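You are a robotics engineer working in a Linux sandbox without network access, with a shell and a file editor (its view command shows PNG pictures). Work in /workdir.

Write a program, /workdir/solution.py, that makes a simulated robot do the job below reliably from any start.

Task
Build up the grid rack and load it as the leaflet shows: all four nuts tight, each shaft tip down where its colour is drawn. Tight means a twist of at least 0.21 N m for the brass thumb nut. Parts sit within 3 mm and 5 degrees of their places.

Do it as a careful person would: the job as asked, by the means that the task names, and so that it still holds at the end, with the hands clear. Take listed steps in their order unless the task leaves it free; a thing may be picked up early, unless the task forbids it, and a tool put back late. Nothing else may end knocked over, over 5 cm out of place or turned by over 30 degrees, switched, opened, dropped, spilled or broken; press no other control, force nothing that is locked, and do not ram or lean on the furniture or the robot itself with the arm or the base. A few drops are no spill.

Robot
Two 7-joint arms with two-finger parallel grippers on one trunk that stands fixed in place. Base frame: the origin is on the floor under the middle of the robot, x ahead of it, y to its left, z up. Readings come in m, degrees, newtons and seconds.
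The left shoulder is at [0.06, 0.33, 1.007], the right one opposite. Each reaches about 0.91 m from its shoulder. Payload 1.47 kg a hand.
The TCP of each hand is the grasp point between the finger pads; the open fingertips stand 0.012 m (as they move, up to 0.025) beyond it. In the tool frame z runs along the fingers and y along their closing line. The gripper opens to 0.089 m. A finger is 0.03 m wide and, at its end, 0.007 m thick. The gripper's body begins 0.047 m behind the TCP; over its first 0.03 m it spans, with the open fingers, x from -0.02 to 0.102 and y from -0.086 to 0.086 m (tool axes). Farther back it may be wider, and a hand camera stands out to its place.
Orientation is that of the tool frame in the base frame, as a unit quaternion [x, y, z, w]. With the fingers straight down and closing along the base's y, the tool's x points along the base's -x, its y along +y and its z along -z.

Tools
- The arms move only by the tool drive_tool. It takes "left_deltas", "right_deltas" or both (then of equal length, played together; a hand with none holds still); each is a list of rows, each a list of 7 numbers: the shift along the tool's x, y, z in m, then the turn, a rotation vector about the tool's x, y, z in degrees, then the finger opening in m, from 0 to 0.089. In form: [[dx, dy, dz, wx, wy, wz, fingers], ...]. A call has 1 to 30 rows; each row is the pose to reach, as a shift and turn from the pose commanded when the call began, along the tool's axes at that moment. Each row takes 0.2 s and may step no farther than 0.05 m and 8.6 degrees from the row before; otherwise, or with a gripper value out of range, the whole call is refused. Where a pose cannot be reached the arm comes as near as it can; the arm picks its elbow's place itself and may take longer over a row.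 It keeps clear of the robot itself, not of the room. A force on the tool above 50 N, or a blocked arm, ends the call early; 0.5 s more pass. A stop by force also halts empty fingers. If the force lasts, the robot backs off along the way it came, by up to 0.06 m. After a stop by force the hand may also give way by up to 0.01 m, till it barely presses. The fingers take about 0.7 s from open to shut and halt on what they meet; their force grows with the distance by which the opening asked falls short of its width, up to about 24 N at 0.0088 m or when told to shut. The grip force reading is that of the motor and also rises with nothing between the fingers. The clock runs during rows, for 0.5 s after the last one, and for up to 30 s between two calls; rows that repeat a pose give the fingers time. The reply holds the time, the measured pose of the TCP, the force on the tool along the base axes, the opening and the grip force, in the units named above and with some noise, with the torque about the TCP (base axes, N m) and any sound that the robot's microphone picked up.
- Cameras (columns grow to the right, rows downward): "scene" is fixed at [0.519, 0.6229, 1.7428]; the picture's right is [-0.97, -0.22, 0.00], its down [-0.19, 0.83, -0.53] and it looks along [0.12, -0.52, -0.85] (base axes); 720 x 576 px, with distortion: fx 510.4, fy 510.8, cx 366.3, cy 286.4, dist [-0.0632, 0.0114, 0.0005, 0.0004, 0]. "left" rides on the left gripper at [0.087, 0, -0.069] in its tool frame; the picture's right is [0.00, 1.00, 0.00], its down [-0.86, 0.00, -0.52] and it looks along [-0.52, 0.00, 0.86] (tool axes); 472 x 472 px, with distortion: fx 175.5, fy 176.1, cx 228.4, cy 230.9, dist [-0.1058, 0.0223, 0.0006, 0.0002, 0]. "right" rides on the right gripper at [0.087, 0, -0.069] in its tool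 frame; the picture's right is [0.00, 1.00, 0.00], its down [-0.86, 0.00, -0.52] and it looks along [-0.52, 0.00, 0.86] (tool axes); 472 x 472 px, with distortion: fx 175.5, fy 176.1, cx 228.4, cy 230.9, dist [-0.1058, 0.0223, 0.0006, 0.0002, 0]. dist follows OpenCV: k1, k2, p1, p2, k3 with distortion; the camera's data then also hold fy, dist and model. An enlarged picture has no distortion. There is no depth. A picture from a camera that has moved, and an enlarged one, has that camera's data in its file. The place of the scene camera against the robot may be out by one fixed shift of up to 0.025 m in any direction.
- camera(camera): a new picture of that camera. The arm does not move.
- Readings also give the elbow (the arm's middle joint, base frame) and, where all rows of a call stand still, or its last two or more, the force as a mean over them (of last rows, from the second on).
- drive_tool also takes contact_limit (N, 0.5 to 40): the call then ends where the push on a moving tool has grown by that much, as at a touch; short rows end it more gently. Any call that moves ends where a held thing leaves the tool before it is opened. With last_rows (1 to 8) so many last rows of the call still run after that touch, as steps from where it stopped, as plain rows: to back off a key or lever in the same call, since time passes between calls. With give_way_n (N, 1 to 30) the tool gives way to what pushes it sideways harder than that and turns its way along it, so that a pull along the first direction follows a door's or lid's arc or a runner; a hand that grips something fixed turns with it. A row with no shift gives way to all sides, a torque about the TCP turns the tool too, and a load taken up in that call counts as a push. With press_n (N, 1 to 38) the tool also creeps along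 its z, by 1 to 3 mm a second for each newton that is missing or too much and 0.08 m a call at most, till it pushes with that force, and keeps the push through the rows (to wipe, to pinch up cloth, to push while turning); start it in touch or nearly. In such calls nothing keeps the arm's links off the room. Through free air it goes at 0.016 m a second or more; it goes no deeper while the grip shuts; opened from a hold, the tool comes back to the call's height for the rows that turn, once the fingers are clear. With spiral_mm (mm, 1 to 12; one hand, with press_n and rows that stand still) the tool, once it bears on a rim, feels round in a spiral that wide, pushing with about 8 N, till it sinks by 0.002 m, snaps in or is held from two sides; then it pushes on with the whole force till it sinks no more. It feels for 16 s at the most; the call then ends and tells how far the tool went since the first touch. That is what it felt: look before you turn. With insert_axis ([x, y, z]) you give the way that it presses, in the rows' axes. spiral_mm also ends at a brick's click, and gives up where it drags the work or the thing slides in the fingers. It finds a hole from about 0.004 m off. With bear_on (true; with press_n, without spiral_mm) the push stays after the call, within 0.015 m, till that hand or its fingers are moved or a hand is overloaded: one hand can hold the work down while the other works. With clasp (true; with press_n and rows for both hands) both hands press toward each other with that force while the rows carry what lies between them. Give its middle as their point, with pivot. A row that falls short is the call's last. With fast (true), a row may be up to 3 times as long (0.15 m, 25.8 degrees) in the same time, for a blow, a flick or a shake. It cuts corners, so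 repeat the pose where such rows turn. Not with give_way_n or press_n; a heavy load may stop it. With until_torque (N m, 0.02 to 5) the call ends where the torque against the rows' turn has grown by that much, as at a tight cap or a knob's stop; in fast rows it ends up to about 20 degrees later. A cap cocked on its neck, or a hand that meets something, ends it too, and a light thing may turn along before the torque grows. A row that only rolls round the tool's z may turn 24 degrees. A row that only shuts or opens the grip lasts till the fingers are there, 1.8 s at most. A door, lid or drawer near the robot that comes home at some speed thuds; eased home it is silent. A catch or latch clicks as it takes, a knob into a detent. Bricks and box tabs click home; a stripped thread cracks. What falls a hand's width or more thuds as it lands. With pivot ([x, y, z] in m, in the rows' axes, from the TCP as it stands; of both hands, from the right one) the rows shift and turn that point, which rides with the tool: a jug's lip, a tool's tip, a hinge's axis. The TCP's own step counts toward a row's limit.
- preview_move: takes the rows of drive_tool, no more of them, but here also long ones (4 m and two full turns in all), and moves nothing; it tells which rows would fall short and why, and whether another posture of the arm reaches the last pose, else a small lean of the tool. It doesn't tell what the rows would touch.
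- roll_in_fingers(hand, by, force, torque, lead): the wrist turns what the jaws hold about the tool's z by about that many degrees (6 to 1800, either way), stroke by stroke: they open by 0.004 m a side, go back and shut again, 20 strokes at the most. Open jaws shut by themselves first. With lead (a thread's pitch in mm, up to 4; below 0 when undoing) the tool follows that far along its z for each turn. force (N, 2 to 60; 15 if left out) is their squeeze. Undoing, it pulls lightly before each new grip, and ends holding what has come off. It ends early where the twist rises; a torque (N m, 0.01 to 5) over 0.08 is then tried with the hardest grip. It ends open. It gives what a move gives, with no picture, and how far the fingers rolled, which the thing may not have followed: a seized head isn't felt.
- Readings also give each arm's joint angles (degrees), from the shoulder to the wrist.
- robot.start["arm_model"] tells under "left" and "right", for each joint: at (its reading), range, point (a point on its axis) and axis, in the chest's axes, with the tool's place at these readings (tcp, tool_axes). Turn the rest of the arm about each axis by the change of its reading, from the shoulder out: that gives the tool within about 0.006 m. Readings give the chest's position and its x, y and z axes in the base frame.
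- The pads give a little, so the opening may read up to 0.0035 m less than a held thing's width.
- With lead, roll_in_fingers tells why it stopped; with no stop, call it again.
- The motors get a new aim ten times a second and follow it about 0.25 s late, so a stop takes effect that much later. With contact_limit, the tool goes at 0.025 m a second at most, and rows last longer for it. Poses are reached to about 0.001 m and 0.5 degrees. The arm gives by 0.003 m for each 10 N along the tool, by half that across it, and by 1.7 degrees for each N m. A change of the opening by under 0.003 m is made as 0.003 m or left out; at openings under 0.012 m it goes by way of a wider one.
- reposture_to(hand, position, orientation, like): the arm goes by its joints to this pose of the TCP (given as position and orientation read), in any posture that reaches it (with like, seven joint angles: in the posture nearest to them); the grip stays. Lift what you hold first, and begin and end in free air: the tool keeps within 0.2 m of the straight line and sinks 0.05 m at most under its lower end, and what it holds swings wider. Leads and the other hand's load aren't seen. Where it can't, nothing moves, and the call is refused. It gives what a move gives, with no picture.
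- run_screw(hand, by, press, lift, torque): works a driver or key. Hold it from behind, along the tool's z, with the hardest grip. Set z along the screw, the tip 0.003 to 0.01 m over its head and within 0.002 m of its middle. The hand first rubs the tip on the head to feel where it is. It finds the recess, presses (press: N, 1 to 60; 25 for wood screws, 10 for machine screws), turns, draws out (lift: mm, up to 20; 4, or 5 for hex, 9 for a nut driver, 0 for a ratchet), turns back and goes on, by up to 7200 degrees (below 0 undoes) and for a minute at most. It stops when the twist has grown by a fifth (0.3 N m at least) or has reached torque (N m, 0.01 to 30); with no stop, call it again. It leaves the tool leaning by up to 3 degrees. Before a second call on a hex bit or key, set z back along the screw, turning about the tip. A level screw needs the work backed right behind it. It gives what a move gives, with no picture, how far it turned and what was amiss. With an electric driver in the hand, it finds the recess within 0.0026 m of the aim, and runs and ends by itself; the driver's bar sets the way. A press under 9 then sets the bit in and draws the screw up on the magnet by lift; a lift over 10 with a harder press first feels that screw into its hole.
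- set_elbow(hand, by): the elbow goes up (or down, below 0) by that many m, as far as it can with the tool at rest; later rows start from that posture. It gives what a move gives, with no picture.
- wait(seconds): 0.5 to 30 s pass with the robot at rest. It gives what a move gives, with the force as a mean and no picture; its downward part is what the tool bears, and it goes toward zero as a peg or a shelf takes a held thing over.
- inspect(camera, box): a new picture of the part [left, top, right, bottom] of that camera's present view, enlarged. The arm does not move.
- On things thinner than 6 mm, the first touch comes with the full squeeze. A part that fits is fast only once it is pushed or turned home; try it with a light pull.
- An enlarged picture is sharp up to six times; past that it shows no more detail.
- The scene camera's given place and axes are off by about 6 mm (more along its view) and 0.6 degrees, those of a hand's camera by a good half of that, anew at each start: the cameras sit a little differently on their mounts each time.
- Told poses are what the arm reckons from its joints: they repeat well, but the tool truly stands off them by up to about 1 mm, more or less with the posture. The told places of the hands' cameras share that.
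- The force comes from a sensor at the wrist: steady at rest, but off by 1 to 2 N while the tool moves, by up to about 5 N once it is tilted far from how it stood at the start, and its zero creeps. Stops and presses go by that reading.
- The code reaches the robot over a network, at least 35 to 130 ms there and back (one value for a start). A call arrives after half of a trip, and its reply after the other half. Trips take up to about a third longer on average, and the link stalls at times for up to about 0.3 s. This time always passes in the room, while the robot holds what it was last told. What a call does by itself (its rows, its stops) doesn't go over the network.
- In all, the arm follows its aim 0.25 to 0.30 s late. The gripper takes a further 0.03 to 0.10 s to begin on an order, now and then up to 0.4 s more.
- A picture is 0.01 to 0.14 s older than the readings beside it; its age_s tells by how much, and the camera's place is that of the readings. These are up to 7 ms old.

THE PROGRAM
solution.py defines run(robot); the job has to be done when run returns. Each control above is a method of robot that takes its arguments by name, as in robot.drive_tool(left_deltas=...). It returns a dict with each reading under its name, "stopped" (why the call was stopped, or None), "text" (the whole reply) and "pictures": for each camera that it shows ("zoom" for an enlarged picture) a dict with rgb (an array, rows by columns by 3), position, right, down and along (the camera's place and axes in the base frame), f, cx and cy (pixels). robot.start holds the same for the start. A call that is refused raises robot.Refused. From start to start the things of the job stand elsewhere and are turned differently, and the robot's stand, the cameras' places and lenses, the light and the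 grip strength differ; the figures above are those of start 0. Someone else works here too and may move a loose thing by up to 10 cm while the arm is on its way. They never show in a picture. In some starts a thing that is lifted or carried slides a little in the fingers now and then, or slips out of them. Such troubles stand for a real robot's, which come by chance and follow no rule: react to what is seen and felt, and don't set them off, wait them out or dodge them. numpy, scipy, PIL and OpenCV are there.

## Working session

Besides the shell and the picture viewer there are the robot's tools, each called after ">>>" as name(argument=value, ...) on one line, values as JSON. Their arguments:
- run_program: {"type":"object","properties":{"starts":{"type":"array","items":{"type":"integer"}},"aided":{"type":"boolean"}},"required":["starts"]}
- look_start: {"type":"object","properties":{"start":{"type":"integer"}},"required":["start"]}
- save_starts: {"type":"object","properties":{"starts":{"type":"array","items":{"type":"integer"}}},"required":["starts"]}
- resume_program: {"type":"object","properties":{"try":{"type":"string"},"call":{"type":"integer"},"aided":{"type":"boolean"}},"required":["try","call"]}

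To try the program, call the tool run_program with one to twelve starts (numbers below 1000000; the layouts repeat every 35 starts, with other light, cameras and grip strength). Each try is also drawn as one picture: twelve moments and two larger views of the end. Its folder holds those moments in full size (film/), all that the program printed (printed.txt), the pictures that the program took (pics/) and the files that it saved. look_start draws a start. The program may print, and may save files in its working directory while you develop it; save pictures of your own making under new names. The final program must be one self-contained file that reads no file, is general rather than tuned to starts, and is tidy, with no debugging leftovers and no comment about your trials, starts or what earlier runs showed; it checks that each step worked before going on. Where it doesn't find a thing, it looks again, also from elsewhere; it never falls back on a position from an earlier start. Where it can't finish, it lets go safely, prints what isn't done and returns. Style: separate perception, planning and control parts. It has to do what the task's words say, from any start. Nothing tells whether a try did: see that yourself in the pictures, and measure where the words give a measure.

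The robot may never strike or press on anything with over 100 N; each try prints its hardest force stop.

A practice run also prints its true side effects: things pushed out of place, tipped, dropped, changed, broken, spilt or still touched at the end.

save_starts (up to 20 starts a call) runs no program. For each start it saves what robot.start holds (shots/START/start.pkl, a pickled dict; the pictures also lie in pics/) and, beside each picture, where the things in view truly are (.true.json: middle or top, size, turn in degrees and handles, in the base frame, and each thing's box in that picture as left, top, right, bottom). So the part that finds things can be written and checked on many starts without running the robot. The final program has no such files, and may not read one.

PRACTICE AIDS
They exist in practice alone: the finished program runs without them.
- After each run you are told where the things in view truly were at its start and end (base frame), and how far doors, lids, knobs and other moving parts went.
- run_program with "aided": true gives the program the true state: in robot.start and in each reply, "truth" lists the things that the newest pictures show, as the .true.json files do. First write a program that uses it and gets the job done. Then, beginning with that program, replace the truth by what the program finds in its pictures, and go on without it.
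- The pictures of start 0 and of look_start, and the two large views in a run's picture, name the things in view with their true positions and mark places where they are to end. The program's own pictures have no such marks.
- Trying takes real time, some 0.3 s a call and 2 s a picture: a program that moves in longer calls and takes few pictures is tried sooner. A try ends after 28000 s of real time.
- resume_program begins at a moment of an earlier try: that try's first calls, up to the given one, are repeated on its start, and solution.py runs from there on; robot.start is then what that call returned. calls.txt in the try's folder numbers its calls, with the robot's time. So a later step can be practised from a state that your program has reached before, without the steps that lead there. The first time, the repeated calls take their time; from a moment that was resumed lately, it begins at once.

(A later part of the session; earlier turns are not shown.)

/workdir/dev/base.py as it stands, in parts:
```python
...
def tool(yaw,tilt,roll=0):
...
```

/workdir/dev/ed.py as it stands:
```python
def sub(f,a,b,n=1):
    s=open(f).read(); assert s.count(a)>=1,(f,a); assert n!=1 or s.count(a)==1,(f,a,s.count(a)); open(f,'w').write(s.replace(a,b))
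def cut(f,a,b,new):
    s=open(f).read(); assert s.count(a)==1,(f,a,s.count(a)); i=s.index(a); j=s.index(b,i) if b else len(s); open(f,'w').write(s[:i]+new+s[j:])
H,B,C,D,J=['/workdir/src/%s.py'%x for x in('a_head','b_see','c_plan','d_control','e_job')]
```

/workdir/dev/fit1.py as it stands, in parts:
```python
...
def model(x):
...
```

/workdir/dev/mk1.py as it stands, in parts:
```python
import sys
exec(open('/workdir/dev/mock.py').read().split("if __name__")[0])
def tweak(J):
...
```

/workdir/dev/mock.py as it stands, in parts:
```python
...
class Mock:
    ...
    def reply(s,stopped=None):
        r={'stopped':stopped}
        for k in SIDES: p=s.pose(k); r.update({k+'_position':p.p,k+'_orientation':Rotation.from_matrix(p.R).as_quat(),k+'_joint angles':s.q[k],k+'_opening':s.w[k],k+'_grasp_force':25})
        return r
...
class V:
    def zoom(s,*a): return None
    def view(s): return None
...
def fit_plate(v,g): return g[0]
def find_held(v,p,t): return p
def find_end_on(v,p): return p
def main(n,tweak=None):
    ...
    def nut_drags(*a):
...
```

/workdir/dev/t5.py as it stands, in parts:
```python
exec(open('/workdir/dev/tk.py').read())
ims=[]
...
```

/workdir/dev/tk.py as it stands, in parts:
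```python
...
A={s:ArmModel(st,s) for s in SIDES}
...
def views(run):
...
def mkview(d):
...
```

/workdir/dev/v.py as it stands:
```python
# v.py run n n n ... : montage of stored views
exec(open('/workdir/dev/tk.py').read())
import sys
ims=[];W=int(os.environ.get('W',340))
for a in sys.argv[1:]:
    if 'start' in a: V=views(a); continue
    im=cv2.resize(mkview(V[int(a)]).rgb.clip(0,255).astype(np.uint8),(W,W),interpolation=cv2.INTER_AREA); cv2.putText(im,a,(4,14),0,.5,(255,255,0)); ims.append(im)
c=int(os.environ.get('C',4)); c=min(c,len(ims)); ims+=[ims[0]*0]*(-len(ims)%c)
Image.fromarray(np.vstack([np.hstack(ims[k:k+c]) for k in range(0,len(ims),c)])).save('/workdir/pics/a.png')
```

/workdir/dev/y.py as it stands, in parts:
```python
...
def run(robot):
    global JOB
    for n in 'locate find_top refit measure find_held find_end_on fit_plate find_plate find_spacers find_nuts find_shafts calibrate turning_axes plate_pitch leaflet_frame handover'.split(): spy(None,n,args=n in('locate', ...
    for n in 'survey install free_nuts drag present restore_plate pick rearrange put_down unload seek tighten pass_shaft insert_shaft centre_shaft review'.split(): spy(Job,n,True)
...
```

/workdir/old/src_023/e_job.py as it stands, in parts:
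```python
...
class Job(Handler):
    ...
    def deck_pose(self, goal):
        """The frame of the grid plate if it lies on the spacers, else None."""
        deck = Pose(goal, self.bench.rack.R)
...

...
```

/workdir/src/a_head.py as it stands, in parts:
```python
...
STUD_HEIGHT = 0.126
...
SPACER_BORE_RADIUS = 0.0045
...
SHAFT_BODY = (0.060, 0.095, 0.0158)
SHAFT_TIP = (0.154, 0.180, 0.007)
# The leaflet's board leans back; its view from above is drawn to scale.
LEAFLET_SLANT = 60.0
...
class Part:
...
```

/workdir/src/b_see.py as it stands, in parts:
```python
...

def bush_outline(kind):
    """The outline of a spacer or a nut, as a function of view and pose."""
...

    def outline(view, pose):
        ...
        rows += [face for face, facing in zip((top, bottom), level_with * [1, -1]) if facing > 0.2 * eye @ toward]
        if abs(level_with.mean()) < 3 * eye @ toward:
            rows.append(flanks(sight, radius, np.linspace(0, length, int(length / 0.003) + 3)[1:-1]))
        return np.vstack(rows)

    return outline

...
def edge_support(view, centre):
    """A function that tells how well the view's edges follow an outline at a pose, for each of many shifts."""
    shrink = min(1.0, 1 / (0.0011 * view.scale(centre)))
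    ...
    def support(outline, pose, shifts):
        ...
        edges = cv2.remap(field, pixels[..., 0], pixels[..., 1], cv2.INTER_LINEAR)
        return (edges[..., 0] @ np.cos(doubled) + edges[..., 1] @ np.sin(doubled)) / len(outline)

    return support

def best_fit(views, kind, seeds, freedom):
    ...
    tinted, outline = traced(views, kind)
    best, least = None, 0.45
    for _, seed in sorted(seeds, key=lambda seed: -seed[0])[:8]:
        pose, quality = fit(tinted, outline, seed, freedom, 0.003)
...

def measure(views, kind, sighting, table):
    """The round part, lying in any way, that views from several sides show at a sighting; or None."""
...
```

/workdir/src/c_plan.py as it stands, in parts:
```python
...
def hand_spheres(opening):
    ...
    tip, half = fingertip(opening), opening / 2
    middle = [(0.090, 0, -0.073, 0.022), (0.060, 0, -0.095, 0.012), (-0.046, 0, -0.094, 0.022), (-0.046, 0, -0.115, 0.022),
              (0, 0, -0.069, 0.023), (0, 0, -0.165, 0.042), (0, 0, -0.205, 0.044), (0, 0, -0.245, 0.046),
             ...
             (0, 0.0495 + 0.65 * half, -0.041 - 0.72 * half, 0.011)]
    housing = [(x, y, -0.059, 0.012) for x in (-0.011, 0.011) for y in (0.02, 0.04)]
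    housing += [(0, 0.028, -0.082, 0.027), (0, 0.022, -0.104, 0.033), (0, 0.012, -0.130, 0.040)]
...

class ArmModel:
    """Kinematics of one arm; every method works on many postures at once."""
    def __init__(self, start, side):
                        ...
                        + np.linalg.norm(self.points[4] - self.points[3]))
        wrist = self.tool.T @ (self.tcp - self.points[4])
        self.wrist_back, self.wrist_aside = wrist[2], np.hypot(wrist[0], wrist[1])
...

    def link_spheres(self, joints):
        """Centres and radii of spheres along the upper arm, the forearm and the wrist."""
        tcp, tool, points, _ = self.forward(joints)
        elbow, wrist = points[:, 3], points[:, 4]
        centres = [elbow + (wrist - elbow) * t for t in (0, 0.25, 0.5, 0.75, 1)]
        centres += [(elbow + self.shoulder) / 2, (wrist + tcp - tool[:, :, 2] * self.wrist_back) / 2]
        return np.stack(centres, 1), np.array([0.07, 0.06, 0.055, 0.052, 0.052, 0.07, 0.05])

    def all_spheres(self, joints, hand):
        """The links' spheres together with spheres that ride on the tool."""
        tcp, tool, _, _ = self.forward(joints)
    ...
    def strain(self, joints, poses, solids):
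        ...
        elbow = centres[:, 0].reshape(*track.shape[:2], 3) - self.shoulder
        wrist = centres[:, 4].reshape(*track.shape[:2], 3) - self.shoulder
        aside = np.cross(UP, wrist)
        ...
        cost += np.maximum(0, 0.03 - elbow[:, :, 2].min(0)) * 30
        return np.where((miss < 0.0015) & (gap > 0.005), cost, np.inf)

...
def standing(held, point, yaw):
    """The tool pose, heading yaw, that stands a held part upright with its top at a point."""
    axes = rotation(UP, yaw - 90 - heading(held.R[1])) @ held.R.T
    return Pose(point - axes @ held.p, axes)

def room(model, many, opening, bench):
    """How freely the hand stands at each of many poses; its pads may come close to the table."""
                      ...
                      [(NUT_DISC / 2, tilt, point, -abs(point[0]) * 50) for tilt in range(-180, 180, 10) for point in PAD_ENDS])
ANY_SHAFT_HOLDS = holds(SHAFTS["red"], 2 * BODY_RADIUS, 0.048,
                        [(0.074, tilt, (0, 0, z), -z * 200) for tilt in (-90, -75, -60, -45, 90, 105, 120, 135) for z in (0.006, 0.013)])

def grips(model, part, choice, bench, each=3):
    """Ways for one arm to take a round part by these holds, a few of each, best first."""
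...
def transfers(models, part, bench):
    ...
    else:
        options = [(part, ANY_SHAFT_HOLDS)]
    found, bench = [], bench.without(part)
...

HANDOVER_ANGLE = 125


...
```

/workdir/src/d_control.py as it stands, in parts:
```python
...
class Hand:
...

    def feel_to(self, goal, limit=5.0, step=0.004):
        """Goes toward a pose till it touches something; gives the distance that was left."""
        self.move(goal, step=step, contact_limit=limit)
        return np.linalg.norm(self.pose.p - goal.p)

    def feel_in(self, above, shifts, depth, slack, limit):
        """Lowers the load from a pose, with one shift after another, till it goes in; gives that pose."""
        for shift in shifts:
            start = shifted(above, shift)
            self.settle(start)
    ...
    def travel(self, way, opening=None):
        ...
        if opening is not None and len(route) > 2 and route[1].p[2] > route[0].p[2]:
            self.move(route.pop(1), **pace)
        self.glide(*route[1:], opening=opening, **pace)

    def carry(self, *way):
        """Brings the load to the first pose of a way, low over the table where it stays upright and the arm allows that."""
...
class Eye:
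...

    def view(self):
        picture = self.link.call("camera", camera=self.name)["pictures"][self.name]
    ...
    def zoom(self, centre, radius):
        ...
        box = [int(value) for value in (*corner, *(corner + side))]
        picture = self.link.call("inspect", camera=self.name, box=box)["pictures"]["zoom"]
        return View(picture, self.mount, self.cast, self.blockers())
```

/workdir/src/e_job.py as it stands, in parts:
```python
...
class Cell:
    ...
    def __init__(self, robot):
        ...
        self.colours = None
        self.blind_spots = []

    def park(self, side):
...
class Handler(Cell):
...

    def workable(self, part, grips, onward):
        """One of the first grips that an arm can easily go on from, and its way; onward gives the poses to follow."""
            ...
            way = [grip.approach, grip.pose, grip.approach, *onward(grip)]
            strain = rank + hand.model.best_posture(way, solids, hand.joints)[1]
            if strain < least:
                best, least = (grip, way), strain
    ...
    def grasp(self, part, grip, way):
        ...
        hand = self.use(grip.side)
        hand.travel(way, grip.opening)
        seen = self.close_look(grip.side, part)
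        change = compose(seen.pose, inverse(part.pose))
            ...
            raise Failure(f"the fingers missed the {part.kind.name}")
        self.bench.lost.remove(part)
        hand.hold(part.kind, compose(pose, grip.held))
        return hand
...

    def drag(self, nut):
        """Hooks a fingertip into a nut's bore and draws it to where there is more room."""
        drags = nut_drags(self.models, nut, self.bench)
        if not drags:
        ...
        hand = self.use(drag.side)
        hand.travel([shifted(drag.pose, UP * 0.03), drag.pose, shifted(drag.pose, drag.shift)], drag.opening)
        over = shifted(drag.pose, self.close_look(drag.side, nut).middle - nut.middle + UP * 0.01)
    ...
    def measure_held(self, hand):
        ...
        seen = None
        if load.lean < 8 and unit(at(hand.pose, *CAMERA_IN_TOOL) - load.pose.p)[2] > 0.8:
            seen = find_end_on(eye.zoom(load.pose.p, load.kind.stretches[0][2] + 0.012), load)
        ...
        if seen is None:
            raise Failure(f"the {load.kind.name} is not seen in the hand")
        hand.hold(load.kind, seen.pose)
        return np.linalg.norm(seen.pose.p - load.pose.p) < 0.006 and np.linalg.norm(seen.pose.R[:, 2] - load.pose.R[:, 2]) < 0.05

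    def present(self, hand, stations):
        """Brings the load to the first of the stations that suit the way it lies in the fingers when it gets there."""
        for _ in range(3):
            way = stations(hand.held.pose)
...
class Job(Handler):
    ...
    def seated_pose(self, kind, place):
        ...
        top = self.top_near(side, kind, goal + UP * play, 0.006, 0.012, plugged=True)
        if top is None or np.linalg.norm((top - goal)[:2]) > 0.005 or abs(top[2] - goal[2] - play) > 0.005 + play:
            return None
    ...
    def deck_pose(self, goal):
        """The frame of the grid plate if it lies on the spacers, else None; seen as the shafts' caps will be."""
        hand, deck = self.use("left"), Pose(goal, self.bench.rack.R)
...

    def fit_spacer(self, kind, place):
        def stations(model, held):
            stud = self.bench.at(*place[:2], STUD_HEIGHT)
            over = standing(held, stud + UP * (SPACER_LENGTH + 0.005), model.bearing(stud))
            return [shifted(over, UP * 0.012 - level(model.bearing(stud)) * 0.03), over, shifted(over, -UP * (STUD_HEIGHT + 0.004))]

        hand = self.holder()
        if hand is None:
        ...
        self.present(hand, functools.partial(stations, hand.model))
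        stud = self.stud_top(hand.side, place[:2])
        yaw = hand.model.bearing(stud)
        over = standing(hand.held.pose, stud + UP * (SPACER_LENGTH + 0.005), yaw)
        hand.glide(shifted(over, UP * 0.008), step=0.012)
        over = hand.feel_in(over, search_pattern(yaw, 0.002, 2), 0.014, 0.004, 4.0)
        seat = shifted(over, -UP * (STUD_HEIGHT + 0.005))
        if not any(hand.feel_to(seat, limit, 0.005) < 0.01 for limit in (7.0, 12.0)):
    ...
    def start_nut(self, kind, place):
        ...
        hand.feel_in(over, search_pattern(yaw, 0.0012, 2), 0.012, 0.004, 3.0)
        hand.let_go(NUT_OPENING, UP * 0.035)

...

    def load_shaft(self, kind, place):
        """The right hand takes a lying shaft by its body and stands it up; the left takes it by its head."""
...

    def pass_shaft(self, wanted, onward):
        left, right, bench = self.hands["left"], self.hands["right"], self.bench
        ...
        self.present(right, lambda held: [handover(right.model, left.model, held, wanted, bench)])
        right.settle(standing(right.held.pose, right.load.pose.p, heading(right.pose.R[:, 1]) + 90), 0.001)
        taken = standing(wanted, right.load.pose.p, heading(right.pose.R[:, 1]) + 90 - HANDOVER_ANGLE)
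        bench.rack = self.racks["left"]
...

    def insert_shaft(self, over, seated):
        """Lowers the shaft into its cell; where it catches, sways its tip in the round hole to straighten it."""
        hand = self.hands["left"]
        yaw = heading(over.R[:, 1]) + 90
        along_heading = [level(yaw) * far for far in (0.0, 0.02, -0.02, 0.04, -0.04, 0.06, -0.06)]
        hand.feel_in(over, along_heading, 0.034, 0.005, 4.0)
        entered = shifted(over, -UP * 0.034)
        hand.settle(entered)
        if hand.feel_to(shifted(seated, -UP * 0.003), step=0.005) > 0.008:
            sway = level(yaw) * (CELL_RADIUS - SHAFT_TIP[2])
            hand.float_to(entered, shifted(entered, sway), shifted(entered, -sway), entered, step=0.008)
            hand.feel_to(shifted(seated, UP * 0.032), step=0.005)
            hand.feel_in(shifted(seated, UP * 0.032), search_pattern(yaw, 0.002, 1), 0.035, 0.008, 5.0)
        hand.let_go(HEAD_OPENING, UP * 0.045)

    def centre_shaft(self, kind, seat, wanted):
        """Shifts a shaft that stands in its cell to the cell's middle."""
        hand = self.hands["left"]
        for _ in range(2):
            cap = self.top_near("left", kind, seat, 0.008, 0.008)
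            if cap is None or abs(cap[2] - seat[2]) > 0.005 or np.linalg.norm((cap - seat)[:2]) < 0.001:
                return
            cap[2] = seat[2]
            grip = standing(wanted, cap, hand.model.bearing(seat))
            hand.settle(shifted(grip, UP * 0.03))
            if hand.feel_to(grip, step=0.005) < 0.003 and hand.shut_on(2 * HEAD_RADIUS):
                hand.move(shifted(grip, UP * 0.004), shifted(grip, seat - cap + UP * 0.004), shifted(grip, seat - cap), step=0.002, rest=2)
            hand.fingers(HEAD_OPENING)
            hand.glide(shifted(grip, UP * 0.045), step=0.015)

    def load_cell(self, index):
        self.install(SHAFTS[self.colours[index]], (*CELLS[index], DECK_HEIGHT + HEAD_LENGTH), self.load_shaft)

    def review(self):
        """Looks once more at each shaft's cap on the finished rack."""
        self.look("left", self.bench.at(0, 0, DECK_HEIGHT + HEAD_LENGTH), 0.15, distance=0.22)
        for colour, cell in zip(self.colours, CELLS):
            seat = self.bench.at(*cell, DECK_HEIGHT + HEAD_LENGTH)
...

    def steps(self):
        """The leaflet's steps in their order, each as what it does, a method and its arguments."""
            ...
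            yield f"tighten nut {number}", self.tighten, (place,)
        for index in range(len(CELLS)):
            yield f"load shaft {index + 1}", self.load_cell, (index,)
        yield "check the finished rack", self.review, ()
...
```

```bash
cd /workdir; cat > dev/t6.py <<'E'
exec(open('/workdir/dev/tk.py').read())
import sys
rows=[]
for f in sorted(glob.glob('/workdir/runs/%s_start*/log.txt'%sys.argv[1])):
    prev={}; step=''
    for l in open(f):
        if l.startswith('== install') or l.startswith('== tighten'): step=l[3:].replace(' method]','').replace('install [','').strip()[:32]
        m=re.match(r"#(\d+) t(\d+) drive_tool \{'(\w+)_deltas': (\d+)(.*?)\} p(\[.*?\]) q(\[.*?\])",l)
        if m:
            q=np.array(eval(m[7]),float); p=np.array(eval(m[6])); s=m[3]
            if s in prev and int(m[4])<=5 and np.linalg.norm(p-prev[s][1])<.006:
                rows.append((A[s].agility(q[None])[0],np.abs(q-prev[s][0]).max(),np.linalg.norm(p-prev[s][1]),step,f.split('/')[3][4:],m[1],q))
            prev[s]=(q,p)
ag=np.array([r[0] for r in rows]); dq=np.array([r[1] for r in rows]); dp=np.array([r[2] for r in rows])
for lo,hi in((0,.005),(.005,.01),(.01,.015),(.015,.02),(.02,.03),(.03,.05),(.05,1)):
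    k=(ag>=lo)&(ag<hi)
    if k.any(): print(lo,hi,k.sum(),'dq',np.percentile(dq[k],[50,90]),'dp',np.percentile(dp[k],[50,90])*1e3)
from collections import Counter
print(Counter(r[3] for r in rows if r[0]<.015).most_common(8))
E
python3 dev/t6.py 027; python3 - <<'E'
exec(open('/workdir/dev/tk.py').read())
V=views('027_start0')
for n in (120,122,123): v=mkview(V[n]); print(n,(v.told.p-v.tool.p)@v.tool.R,angle_between(v.told.R,mkview(V[113]).told.R@mkview(V[113]).tool.R.T@v.tool.R), (v.tool.R.T@v.told.R)[:,2])
E
```

```text
0 0.005 6 dq [1.5 5. ] dp [2.9391 5.3542]
0.005 0.01 87 dq [3. 8.] dp [1.     3.9035]
0.01 0.015 27 dq [1.  6.8] dp [1.044  2.5344]
0.015 0.02 54 dq [1. 4.] dp [1.362  3.6519]
0.02 0.03 147 dq [1. 3.] dp [1.1402 2.2918]
0.03 0.05 521 dq [1. 2.] dp [1.1874 2.5671]
0.05 1 771 dq [1. 2.] dp [1.01   2.8249]
[('spacer [-0.074 0.119 0.106]', 91), ('nut [-0.074 0.119 0.124]', 17), ('red shaft [-0.0413 0.0792 0.158]', 7), ('nut [0.074 0.119 0.124]', 3), ('spacer [0.074 0.119 0.106]', 1), ('nut [-0.074 -0.119 0.124]', 1)]
120 [ 0.0878  0.0057 -0.0696] 29.851319657016997 [-0.5165  0.0017  0.8563]
122 [ 0.0899  0.006  -0.0715] 30.16652564921748 [-0.5124  0.0018  0.8588]
123 [ 0.0859 -0.0004 -0.0674] 29.416210660528645 [-0.5201 -0.003   0.8541]
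```

```bash
cd /workdir; python3 - <<'E'
exec(open('/workdir/dev/tk.py').read())
m=A['left']; held=inverse(among(SPACER_HOLDS.poses,0))
for rk in ((.72,.08),(.72,.13),(.72,-.02),(.77,.08)):
  for c in ((-.074,.119),(-.074,-.119)):
    out=[]
    for sw in (0,15,-15,25,-25,35,-35):
        ag=[]
        for z in (1.03,1.0,.95,.9):
            p=np.array([rk[0]+c[0],rk[1]+c[1],z]); Q=m.postures(standing(held,p,m.bearing(p)+sw)); Q=Q[(np.abs(Q[:,2])<45)&(np.abs(Q[:,4])<130)]
            ag.append(m.agility(Q).min() if len(Q) else -1)
        out.append('%d:%.3f'%(sw,min(ag)))
    print(rk,c,*out)
E
```

```text
(0.72, 0.08) (-0.074, 0.119) 0:0.004 15:0.015 -15:0.015 25:0.016 -25:0.016 35:0.030 -35:0.030
(0.72, 0.08) (-0.074, -0.119) 0:0.005 15:0.011 -15:0.011 25:0.025 -25:0.025 35:0.024 -35:0.024
(0.72, 0.13) (-0.074, 0.119) 0:0.003 15:0.013 -15:0.013 25:0.017 -25:0.017 35:0.029 -35:0.029
(0.72, 0.13) (-0.074, -0.119) 0:0.015 15:0.014 -15:0.015 25:0.020 -25:0.020 35:0.036 -35:0.036
(0.72, -0.02) (-0.074, 0.119) 0:0.007 15:0.011 -15:0.010 25:0.007 -25:0.009 35:0.033 -35:0.033
(0.72, -0.02) (-0.074, -0.119) 0:0.012 15:0.018 -15:0.018 25:0.002 -25:0.001 35:0.054 -35:0.054
(0.77, 0.08) (-0.074, 0.119) 0:0.011 15:0.006 -15:0.005 25:0.015 -25:0.015 35:0.035 -35:0.035
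(0.77, 0.08) (-0.074, -0.119) 0:0.009 15:0.019 -15:0.019 25:0.013 -25:0.012 35:0.052 -35:0.052
```

```bash
cd /workdir; W=280 python3 dev/v.py 027_start12 262 263 269 278; python3 dev/lg.py 027_start12 256 263 170 | sed 's/ T\[[^]]*\]//' | cut -c1-150
```

```text
   T ll spacer [.578,.173,.793] yaw -74.0 tilt 0 [.74,.846]
>> refit [space[591.5,169.7,795.1] ax[-.28,.072,.957]] -> space[592.0,168.1,795.4] ax[-.28,.072,.957] .0s
#257 t748 {left4} p[.5817,.1712,.8774] q[18,30,2,147,5,-65,-1] F[1.8,-.1,1.3] w.0452 g.1
#258 t751 {left9,cl4.0} p[.581,.1709,.8327] q[18,40,1,143,5,-72,-1] F[1.5,.1,1.3] w.0452 g.0
#259 t752 {left1} p[.581,.1709,.8326] q[18,40,1,143,5,-72,-1] F[1.8,.0,1.3] w.0223 g27.6
#260 t754 {left9} p[.5691,.1737,.8727] q[18,30,2,149,6,-68,-1] F[1.7,-.3,.3] w.0223 g27.9
== present [Hand partial]
#261 t759 {left18} p[.6158,.2044,1.0142] q[14,-3,-2,140,-3,-9,3] F[1.4,-.4,.0] w.0223 g27.9
   T ll spacer [.601,.205,.978] yaw -74.0 tilt 17 [.923,1.034]
>> find_end_on  -> None .1s
   T ll spacer [.602,.21,.978] yaw -73.0 tilt 17 [.922,1.033]
>> find_held  -> space[619.9,204.3,973.2] ax[-.068,.015,.998] 6.3s
```

View /workdir/pics/a.png

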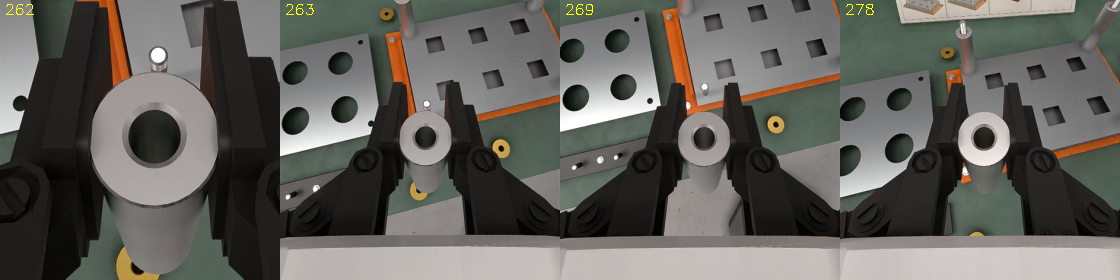

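```bash
cd /workdir; cp -r src old/src_027; python3 - <<'E'
exec(open('/workdir/dev/ed.py').read())
# --- head
sub(H,"SHAFT_TIP = (0.154, 0.180, 0.007)\n","SHAFT_NECK = (0.108, 0.129, 0.009)\nSHAFT_TIP = (0.154, 0.180, 0.007)\n")
# --- perception
sub(B,'''        if abs(level_with.mean()) < 3 * eye @ toward:
            rows.append(flanks(sight, radius, np.linspace(0, length, int(length / 0.003) + 3)[1:-1]))
        return np.vstack(rows)
''','''        if eye @ toward > 1.25 * radius and (kind == SPACER or abs(level_with.mean()) < 3 * eye @ toward):
            rows.append(flanks(sight, radius, np.linspace(0, length, int(length / 0.003) + 3)[1:-1]))
        elif kind == SPACER and eye[2] > 0:
            far_end = ring(SPACER_BORE_RADIUS, z=-length)
            at_mouth = eye + (far_end[:, :3] - eye) * eye[2] / level_with[1]
            rows.append(far_end[np.linalg.norm(at_mouth, axis=1) < 0.9 * SPACER_BORE_RADIUS])
        return np.vstack(rows)
''')
sub(B,'''def bush_outline(kind):''','''def stem_outline(view, pose):
    """The straight borders of a shaft's steel under its head."""
    sight = sideways(view, pose)
    return np.vstack([flanks(sight, radius, np.arange(top + 0.002, bottom - 0.001, 0.002))
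                      for top, bottom, radius in (SHAFT_BODY, SHAFT_NECK, SHAFT_TIP)])


def bush_outline(kind):''')
sub(B,'''    """A function that tells how well the view's edges follow an outline at a pose, for each of many shifts."""''','''    """A function that weighs the view's edges for and against an outline at a pose, for each of many shifts."""''')
sub(B,"np.sin(doubled)) / len(outline)\n\n    return support","np.sin(doubled)) - 0.25 * len(outline)\n\n    return support")
cut(B,"    best, least = None, 0.45\n    for _, seed in sorted(seeds","def measure(",'''    best, least = None, 0.0
    for _, seed in sorted(seeds, key=lambda seed: -seed[0])[:8]:
        pose, quality = fit(tinted, outline, seed, freedom, 0.003)
        part = Part(kind, pointing(pose.p, pose.R[:, 2]))
        evidence = (quality - 0.3) * sum(len(outline(view, pose)) for view in tinted)
        if quality > 0.45 and evidence > least and max(likeness(view, part) for view in views) > 0.5:
            best, least = part, evidence
    return best


''')
cut(B,"def find_held(",None,'''def swung(part, tool, pivot):
    """The frames that a round part takes on as it swings about a pivot between a tool's fingers."""
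    closing = tool.R[:, 1]
    across = unit(np.cross(closing, part.pose.R[:, 2]))
    start = Pose(part.pose.p, np.column_stack([across, closing, np.cross(across, closing)]))
    return [turned(start, pivot, closing, swing) for swing in np.arange(-45, 46, 1.5)]


def best_slides(view, outline, poses, slides):
    """Each pose after the slide that lays the outline best on the view's edges, as (score, pose)."""
    support = edge_support(view, poses[0].p)
    scores = [support(outline(view, pose), pose, slides) for pose in poses]
    return [(score.max(), shifted(pose, slides[score.argmax()])) for pose, score in zip(poses, scores)]


def find_held(view, part, tool):
    """A round part that may have slid and swung between the fingers of a tool, or None."""
    (tinted,), outline = traced([view], part.kind)
    steps = np.arange(-0.018, 0.0181, 0.001)
    slides = np.array(list(itertools.product(steps, (-0.001, 0.0, 0.001), steps))) @ tool.R.T
    seeds = best_slides(tinted, outline, swung(part, tool, tool.p)[::2], slides)
    return best_fit([view], part.kind, seeds, (0.006, 0.003, 0.006, 0, 8, 0))


def find_axis(view, shaft, tool):
    """The axis of a shaft that hangs by its head in a tool's fingers, seen from the side; or None."""
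    steps = np.arange(-0.005, 0.0051, 0.0005)
    slides = np.outer(steps, np.cross(tool.R[:, 1], UP))
    _, seed = max(best_slides(view, stem_outline, swung(shaft, tool, shaft.pose.p), slides), key=lambda seed: seed[0])
    pose, quality = fit([view], stem_outline, seed, (0.003, 0.003, 0, 0, 2, 0), 0.0015)
    return pose.R[:, 2] if quality > 0.35 else None
''')
# --- planning
sub(C,"for x in (-0.011, 0.011) for y in (0.02, 0.04)]","for x in (-0.011, 0.011) for y in (0.005, 0.015, 0.027, 0.04)]")
sub(C,"    housing = [(x, y, -0.059, 0.012)","    housing = [(x, y, -0.058, 0.013)")
sub(C,"(0.060, 0, -0.095, 0.012),","(0.060, 0, -0.095, 0.014), (0.040, 0, -0.098, 0.014),")
cut(C,"    def link_spheres(self","    def all_spheres",'''    def link_spheres(self, joints):
        """Centres and radii of spheres at the elbow, at the wrist, and along the links; the forearm curves aside."""
        tcp, tool, points, axes = self.forward(joints)
        elbow, wrist = points[:, 3], points[:, 4]
        back, aside = axes[:, 4] * self.handedness, axes[:, 5] * self.handedness
        centres = [elbow, wrist, (elbow + self.shoulder) / 2, (wrist + tcp - tool[:, :, 2] * self.wrist_back) / 2]
        centres += [wrist + back * far + aside * off for far, off, _ in FOREARM]
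        return np.stack(centres, 1), np.array([0.07, 0.052, 0.07, 0.05, *(radius for *_, radius in FOREARM)])

''')
sub(C,"class ArmModel:",'''# Spheres along the forearm: how far back from the wrist, how far aside, and the radius.
FOREARM = [(0.0, -0.035, 0.047), (0.0, 0.052, 0.046), (0.055, 0.055, 0.042), (0.11, 0.035, 0.044),
           (0.17, 0.005, 0.052), (0.24, 0.0, 0.056), (0.31, 0.0, 0.056)]


class ArmModel:''')
sub(C,"        wrist = self.tool.T @ (self.tcp","        self.handedness = np.sign(self.axes[4] @ (self.points[3] - self.points[4]))\n        wrist = self.tool.T @ (self.tcp")
sub(C,"wrist = centres[:, 4].reshape","wrist = centres[:, 1].reshape")
sub(C,"(gap > 0.005), cost","(gap > 0.008), cost")
sub(C,'''def room(model, many''','''def stud_stations(model, held, stud, length, depth):
    """Tool poses for a held part of this length: beside a stud's top, over it, and lowered by depth.

    The hand faces the stud aslant where the arm's joints would else line up."""
    def over(yaw):
        return standing(held, stud + UP * (length + 0.005), yaw)

    def agility(yaw):
        joints = model.postures(over(yaw))
        usual = joints[(np.abs(joints[:, 2]) < 45) & (np.abs(joints[:, 4]) < 130)]
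        return min(model.agility(usual).min(), 0.018) if len(usual) and model.spare_reach(over(yaw)) > 0.02 else 0.0

    yaw = max(model.bearing(stud) + np.array([0, 35 * np.sign(model.shoulder[1])]), key=agility)
    return [shifted(over(yaw), UP * 0.012 - level(yaw) * 0.03), over(yaw), shifted(over(yaw), -UP * depth)]


def facing(tool):
    """The heading of a tool whose closing line is level."""
    return heading(tool.R[:, 1]) + 90


def room(model, many''')
cut(C,"ANY_SHAFT_HOLDS = ","def grips(",'''SHAFT_TILTS = (-90, -75, -60, -45, -35, 90, 105, 120, 135)
ANY_BODY_HOLDS = holds(SHAFTS["red"], 2 * BODY_RADIUS, 0.042,
                       [(depth, tilt, (0, 0, z), -z * 250 - (depth - 0.074) * 200) for depth in (0.074, 0.087, 0.098)
                        for tilt in SHAFT_TILTS for z in (0.006, 0.013, 0.018)])
ANY_HEAD_HOLDS = holds(SHAFTS["red"], 2 * HEAD_RADIUS, 0.054,
                       [(0.022, tilt, (0, 0, z), -8 - z * 250) for tilt in (*SHAFT_TILTS, 45, 60, 75) for z in (0.006, 0.015)])


''')
sub(C,"options = [(part, ANY_SHAFT_HOLDS)]","options = [(part, ANY_BODY_HOLDS), (part, ANY_HEAD_HOLDS)]")
sub(C,'''HANDOVER_ANGLE = 125
''','''def side_post(bench):
    """The right tool's pose from which its camera sees the side of a shaft that hangs over the rack."""
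    return tool_at(bench.at(-0.07, -0.3, 0.17), heading(bench.rack.R[:, 0]) + 70, 80)


HANDOVER_ANGLE = 125
''')
# --- control
cut(D,"    def feel_to(self","    def feel_in",'''    def feel_to(self, goal, limit=5.0, step=0.004):
        """Goes toward a pose till something bears against it, not just jolts it; gives the distance that was left."""
        free = self.reading("ft_force")
        for _ in range(3):
            if not self.move(goal, step=step, contact_limit=limit) or np.linalg.norm(self.reading("ft_force") - free) > 0.35 * limit:
                break
        return np.linalg.norm(self.pose.p - goal.p)

''')
sub(D,'''            self.move(route.pop(1), **pace)
''','''            self.move(route.pop(1), **pace)
        if not self.held and gaps(stacked(along(route, 0.01, 3.0)), spheres, bench.solids()).min() < 0.006:
            pace = {"step": 0.01, "contact_limit": 12.0}
''')
cut(D,"    def view(self):","    def zoom",'''    def developed(self, picture):
        """The view in a new picture, which also tells where the hand has got to since its last reading."""
        if self.name in self.hands:
            self.link.readings[f"{self.name}_position"] = np.array(picture["position"]) - self.carrier().R @ self.place.p
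        return View(picture, self.mount, self.cast, self.blockers())

    def view(self):
        return self.developed(self.link.call("camera", camera=self.name)["pictures"][self.name])

''')
sub(D,'''        picture = self.link.call("inspect", camera=self.name, box=box)["pictures"]["zoom"]
        return View(picture, self.mount, self.cast, self.blockers())
''','''        return self.developed(self.link.call("inspect", camera=self.name, box=box)["pictures"]["zoom"])
''')
# --- job
sub(J,"        self.blind_spots = []\n","        self.blind_spots, self.balked = [], []\n        self.seats = None\n")
sub(J,"            strain = rank + hand.model.best_posture(way, solids, hand.joints)[1]\n","            strain = rank + 15 * self.balks(grip.pose) + hand.model.best_posture(way, solids, hand.joints)[1]\n")
sub(J,'''    def workable(self''','''    def balks(self, pose):
        """How often the fingers have failed to get to about this pose."""
        return sum(np.linalg.norm(pose.p - other.p) < 0.015 and angle_between(pose.R, other.R) < 15 for other in self.balked)

    def workable(self''')
sub(J,'''        hand.travel(way, grip.opening)
''','''        self.balked.append(grip.pose)
        hand.travel(way, grip.opening)
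''')
sub(J,'''        self.bench.lost.remove(part)
        hand.hold''','''        self.balked.pop()
        self.bench.lost.remove(part)
        hand.hold''')
cut(J,"        drags = nut_drags(self.models","        hand.travel([shifted(drag.pose",'''        drags = [drag for drag in nut_drags(self.models, nut, self.bench) if self.bearable(drag)]
        if not drags:
            raise Failure("there is no room to move a nut")
        drag = min(drags, key=lambda drag: self.balks(drag.pose))
        hand = self.use(drag.side)
        self.balked.append(drag.pose)
''')
sub(J,'''    def drag(self, nut):''','''    def bearable(self, drag):
        hand = self.hands[drag.side]
        return hand.model.best_posture([drag.pose, shifted(drag.pose, drag.shift)], self.bench.solids(), hand.joints)[1] < 50

    def drag(self, nut):''')
sub(J,'''            raise Failure(f"the {load.kind.name} is not seen in the hand")
        hand.hold(load.kind, seen.pose)
''','''            raise Failure(f"the {load.kind.name} is not seen in the hand")
        if load.kind.colour in SHAFTS and hand.side == "left":
            axis = find_axis(self.eyes["right"].zoom(seen.middle, 0.12), seen, hand.pose)
            seen = seen if axis is None else Part(seen.kind, pointing(seen.pose.p, axis))
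        load = hand.load
        hand.hold(load.kind, seen.pose)
''')
sub(J,"        if load.lean < 8 and unit(","        if (load.lean < 8 or load.kind.colour in SHAFTS) and unit(")
cut(J,'''        def stations(model, held):
            stud = self.bench.at(*place[:2], STUD_HEIGHT)
            over = standing(held, stud + UP * (SPACER''',"        hand = self.holder()",'''        def stations(model, held):
            return stud_stations(model, held, self.bench.at(*place[:2], STUD_HEIGHT), SPACER_LENGTH, STUD_HEIGHT + 0.004)

''')
cut(J,'''        def stations(model, held):
            stud = self.bench.at(*place[:2], STUD_HEIGHT)
            over = standing(held, stud + UP * (NUT''',"        hand = self.holder()",'''        def stations(model, held):
            return stud_stations(model, held, self.bench.at(*place[:2], STUD_HEIGHT), NUT_HEIGHT, 0.012)

''')
cut(J,'''        stud = self.stud_top(hand.side, place[:2])
        yaw = hand.model.bearing(stud)
        over = standing(hand.held.pose, stud + UP * (SPACER''',"        seat = shifted(over",'''        over = self.slip_on(hand, place, 0.002, 0.014, 4.0)
''')
cut(J,'''        stud = self.stud_top(hand.side, place[:2])
        yaw = hand.model.bearing(stud)
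        over = standing(hand.held.pose, stud + UP * (NUT''',"        hand.let_go(NUT_OPENING",'''        self.slip_on(hand, place, 0.0012, 0.013, 3.0)
''')
sub(J,'''    def fit_spacer(self''','''    def slip_on(self, hand, place, step, depth, limit):
        """Feels the held part's bore onto the stud at a place; gives the tool's pose right over the stud."""
        yaw = facing(hand.pose)
        over = standing(hand.held.pose, self.stud_top(hand.side, place[:2]) + UP * (hand.held.kind.length + 0.005), yaw)
        hand.glide(shifted(over, UP * 0.008), step=0.012)
        return hand.feel_in(over, search_pattern(yaw, step, 2)[:13], depth, 0.004, limit)

    def fit_spacer(self''')
sub(J,"abs(top[2] - goal[2] - play) > 0.005 + play","abs(top[2] - goal[2] - play) > 0.007 + play")
cut(J,"    def load_shaft(self","    def pass_shaft",'''    def top_from_above(self, kind, guess):
        """An upright part's top as the left camera sees it, always from the same place relative to it; or None."""
        hand = self.use("left")
        grip = standing(head_hold(hand.model, guess), guess, hand.model.bearing(guess))
        view = within_reach(hand.model, shifted(grip, UP * 0.045))
        if np.linalg.norm(hand.pose.p - view.p) > 0.004:
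            hand.travel([view], HEAD_OPENING)
        return self.top_near("left", kind, guess, 0.008, 0.008, plugged=True)

    def gauge(self):
        """Finds where the shafts' caps are to be from the four nuts, so that the camera's own errors cancel."""
        self.use("left")
        offsets = []
        for corner in CORNERS:
            guess = self.bench.at(*corner, DECK_HEIGHT + NUT_HEIGHT)
            top = self.top_from_above(NUT, guess)
            if top is None or np.linalg.norm((top - guess)[:2]) > 0.006:
                raise Failure("a nut is not seen on its stud")
            offsets.append((top - guess) * [1, 1, 0])
        slopes = np.linalg.lstsq(np.insert(CORNERS, 2, 1, axis=1), np.array(offsets), rcond=None)[0]
        self.seats = {cell: self.bench.at(*cell, DECK_HEIGHT + HEAD_LENGTH) + [*cell, 1] @ slopes for cell in CELLS}

    def load_shaft(self, kind, place):
        """The right hand takes a lying shaft by its body and stands it up; the left takes it by its head."""
        left, right = self.hands["left"], self.hands["right"]
        seat = self.seats[place[:2]]
        wanted = head_hold(left.model, seat)

        def stations(held):
            seated = standing(held, seat, left.model.bearing(seat))
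            return [shifted(seated, UP * (SHAFT_LENGTH - HEAD_LENGTH + 0.012)), seated]

        if self.holder() is None:
            shaft = min(self.stock(kind), key=lambda part: (self.in_tray(part), -part.pose.p[1]))
            if shaft.lean < 30:
                self.fetch(shaft, HEAD_HOLDS, lambda grip: stations(grip.held), ["left"])
            else:
                self.fetch(shaft, BODY_HOLDS, lambda grip: [shifted(grip.pose, UP * 0.1), handover(
                    right.model, left.model, grip.held, wanted, self.bench.without(shaft))], ["right"])
        if right.held:
            self.pass_shaft(wanted, stations(wanted))
        right.travel([side_post(self.bench)])
        self.bench.rack = self.racks["left"]
        self.present(left, stations)
        self.centre_shaft(kind, seat, self.insert_shaft(*stations(left.held.pose)))

    def in_tray(self, shaft):
        return abs(shaft.lean - 90) < 1 and abs(shaft.pose.p[2] - self.bench.rack.p[2]) < 0.002

''')
sub(J,"heading(right.pose.R[:, 1]) + 90), 0.001)","facing(right.pose)), 0.001)")
sub(J,"heading(right.pose.R[:, 1]) + 90 - HANDOVER_ANGLE)","facing(right.pose) - HANDOVER_ANGLE)")
cut(J,"    def insert_shaft(self","    def load_cell",'''    def insert_shaft(self, over, seated):
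        """Lowers the shaft into its cell, tip, hexagon and shoulder in turn; gives the pose in which it was let go."""
        hand, yaw = self.hands["left"], facing(over)
        try:
            hand.feel_in(over, [level(yaw) * far for far in (0.0, 0.008, -0.008, 0.016, -0.016)], 0.066, 0.005, 4.0)
            hand.float_to(shifted(over, -UP * 0.066), step=0.005)
            near = shifted(seated, UP * 0.02)
            if hand.feel_to(near, step=0.005) > 0.003:
                raise Failure("the shaft's body caught in its cell")
            hand.feel_in(near, search_pattern(yaw, 0.002, 2)[:11], 0.023, 0.008, 5.0)
        except Failure:
            if hand.held:
                hand.float_to(Pose(np.append(hand.aim.p[:2], over.p[2]), hand.aim.R), step=0.01)
            raise
        release = hand.pose
        hand.let_go(HEAD_OPENING, UP * 0.045)
        return release

    def centre_shaft(self, kind, seat, release):
        """Shifts a shaft that hangs in its cell to the cell's middle, taking it again where it was let go."""
        hand = self.hands["left"]
        for _ in range(4):
            cap = self.top_from_above(kind, seat)
            if cap is None or abs(cap[2] - seat[2]) > 0.006 or np.linalg.norm((cap - seat)[:2]) < 0.0012:
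                return
            hand.glide(shifted(release, UP * 0.035), step=0.015)
            if hand.feel_to(release, step=0.005) < 0.003 and hand.shut_on(2 * HEAD_RADIUS):
                forward = level(facing(release))
                release = shifted(release, (seat - cap) * [1, 1, 0] + forward * (forward @ (hand.pose.p - release.p)))
                hand.float_to(shifted(hand.pose, UP * 0.003))
                hand.settle(shifted(release, UP * 0.002), 0.0005)
                hand.move(release, rest=1)
                release = Pose(np.append(hand.pose.p[:2], release.p[2]), release.R)
            hand.fingers(HEAD_OPENING)
            hand.float_to(shifted(release, UP * 0.045), step=0.015)

''')
cut(J,"        for colour, cell in zip(self.colours, CELLS):","    def steps",'''        for colour, seat in zip(self.colours, self.seats.values()):
            cap = self.top_near("left", SHAFTS[colour], seat, 0.008, 0.0)
            if cap is None or np.linalg.norm(cap - seat) > 0.007:
                raise Failure(f"a {colour} shaft is no longer seen in its place")

''')
sub(J,'''        for index in range(len(CELLS)):
            yield''','''        yield "measure the rack by its nuts", self.gauge, ()
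        for index in range(len(CELLS)):
            yield''')
sub(J,'"""The frame of the grid plate if it lies on the spacers, else None; seen as the shafts\' caps will be."""','"""The frame of the grid plate if it lies on the spacers, else None."""')
sub(C,"axes = rotation(UP, yaw - 90 - heading(held.R[1])) @ held.R.T","axes = rotation(UP, yaw - 90 - heading(held.R[1])) @ held.R.T")
sub('/workdir/dev/mock.py',"def find_held(v,p,t): return p","def find_held(v,p,t): return p\ndef find_axis(v,p,t): return p.pose.R[:,2]")
sub('/workdir/dev/mock.py',"k+'_grasp_force':25}","k+'_grasp_force':25,k+'_ft_force':np.zeros(3)}")
sub('/workdir/dev/y.py',"find_held find_end_on","find_held find_axis find_end_on")
E
cat > dev/t7.py <<'E'
exec(open('/workdir/dev/tk.py').read())
V=views('027_start12')
for n in (263,266,269,272,275,278):
    v=mkview(V[n]); T=[t for t in V[n]['truth'] if 'spacer' in t['name'] and t['centre'][2]>.9][0]
    tool=Pose(v.told.p-v.tool.R@CAMERA_IN_TOOL,v.tool.R)
    g=Part(SPACER,compose(tool,inverse(among(SPACER_HOLDS.poses,0)))); t0=time.time(); r=find_held(v,g,tool)
    print(n,T['centre'],T['tilt'],'->',r and (r.middle,round(r.lean,1)),round(time.time()-t0,1))
E
python3 dev/t7.py; timeout 400 python3 dev/mock.py 19 18 | cut -c1-170 & timeout 400 python3 dev/mock.py 1 4 | cut -c1-170; wait
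```

```text
263 [0.602, 0.21, 0.978] 17 -> (array([0.631 , 0.2019, 0.9793]), np.float64(17.0)) 5.5
266 [0.597, 0.211, 0.982] 21 -> (array([0.5966, 0.2107, 0.9752]), np.float64(20.9)) 6.0
269 [0.593, 0.21, 0.981] 25 -> (array([0.5969, 0.2079, 0.9687]), np.float64(17.7)) 5.8
272 [0.601, 0.209, 0.98] 17 -> (array([0.6294, 0.2014, 0.9812]), np.float64(16.1)) 7.6
275 [0.606, 0.208, 0.978] 10 -> (array([0.6106, 0.2065, 0.9771]), np.float64(4.9)) 6.3
278 [0.611, 0.207, 0.976] 4 -> (array([0.6112, 0.2064, 0.9769]), np.float64(3.9)) 5.5
start 1 [ 0.77 -0.02  0.78]
   done t=927 repostures 22 flipped ['fit_spacer_2', 'start_nut_2'] picks rllllrlrrrrrrrr cpu 33
start 4 [0.72 0.08 0.78]
   drag [('left', array([0.02, 0.  , 0.  ]))]
   found nut [ 0.13   0.022 -0.025] lean 3
   found nut [-0.145  0.096 -0.025] lean 0
   done t=1012 repostures 31 flipped ['measure_the_rack_by_its_nuts'] picks llllllllrlrrrrrr cpu 41
start 19 [0.72 0.08 0.78]
   drag []
   ! move_the_nuts_out_from_behind_the_rack there is no room to move a nut
   drag []
   ! move_the_nuts_out_from_behind_the_rack there is no room to move a nut
   drag []
   ! move_the_nuts_out_from_behind_the_rack there is no room to move a nut
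   drag []
   ! move_the_nuts_out_from_behind_the_rack there is no room to move a nut
   drag []
   ! move_the_nuts_out_from_behind_the_rack there is no room to move a nut
   drag []
   ! move_the_nuts_out_from_behind_the_rack there is no room to move a nut
   drag []
   ! move_the_nuts_out_from_behind_the_rack there is no room to move a nut
   drag []
   ! move_the_nuts_out_from_behind_the_rack there is no room to move a nut
   GAVE UP
   done t=0 repostures 0 flipped [] picks  cpu 172
start 18 [0.72 0.03 0.78]
   drag []
   ! move_the_nuts_out_from_behind_the_rack there is no room to move a nut
   drag []
   ! move_the_nuts_out_from_behind_the_rack there is no room to move a nut
   drag []
   ! move_the_nuts_out_from_behind_the_rack there is no room to move a nut
   drag []
   ! move_the_nuts_out_from_behind_the_rack there is no room to move a nut
   drag []
   ! move_the_nuts_out_from_behind_the_rack there is no room to move a nut
   drag []
   ! move_the_nuts_out_from_behind_the_rack there is no room to move a nut
   drag []
   ! move_the_nuts_out_from_behind_the_rack there is no room to move a nut
   drag []
   ! move_the_nuts_out_from_behind_the_rack there is no room to move a nut
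   GAVE UP
   done t=0 repostures 0 flipped [] picks  cpu 12
```

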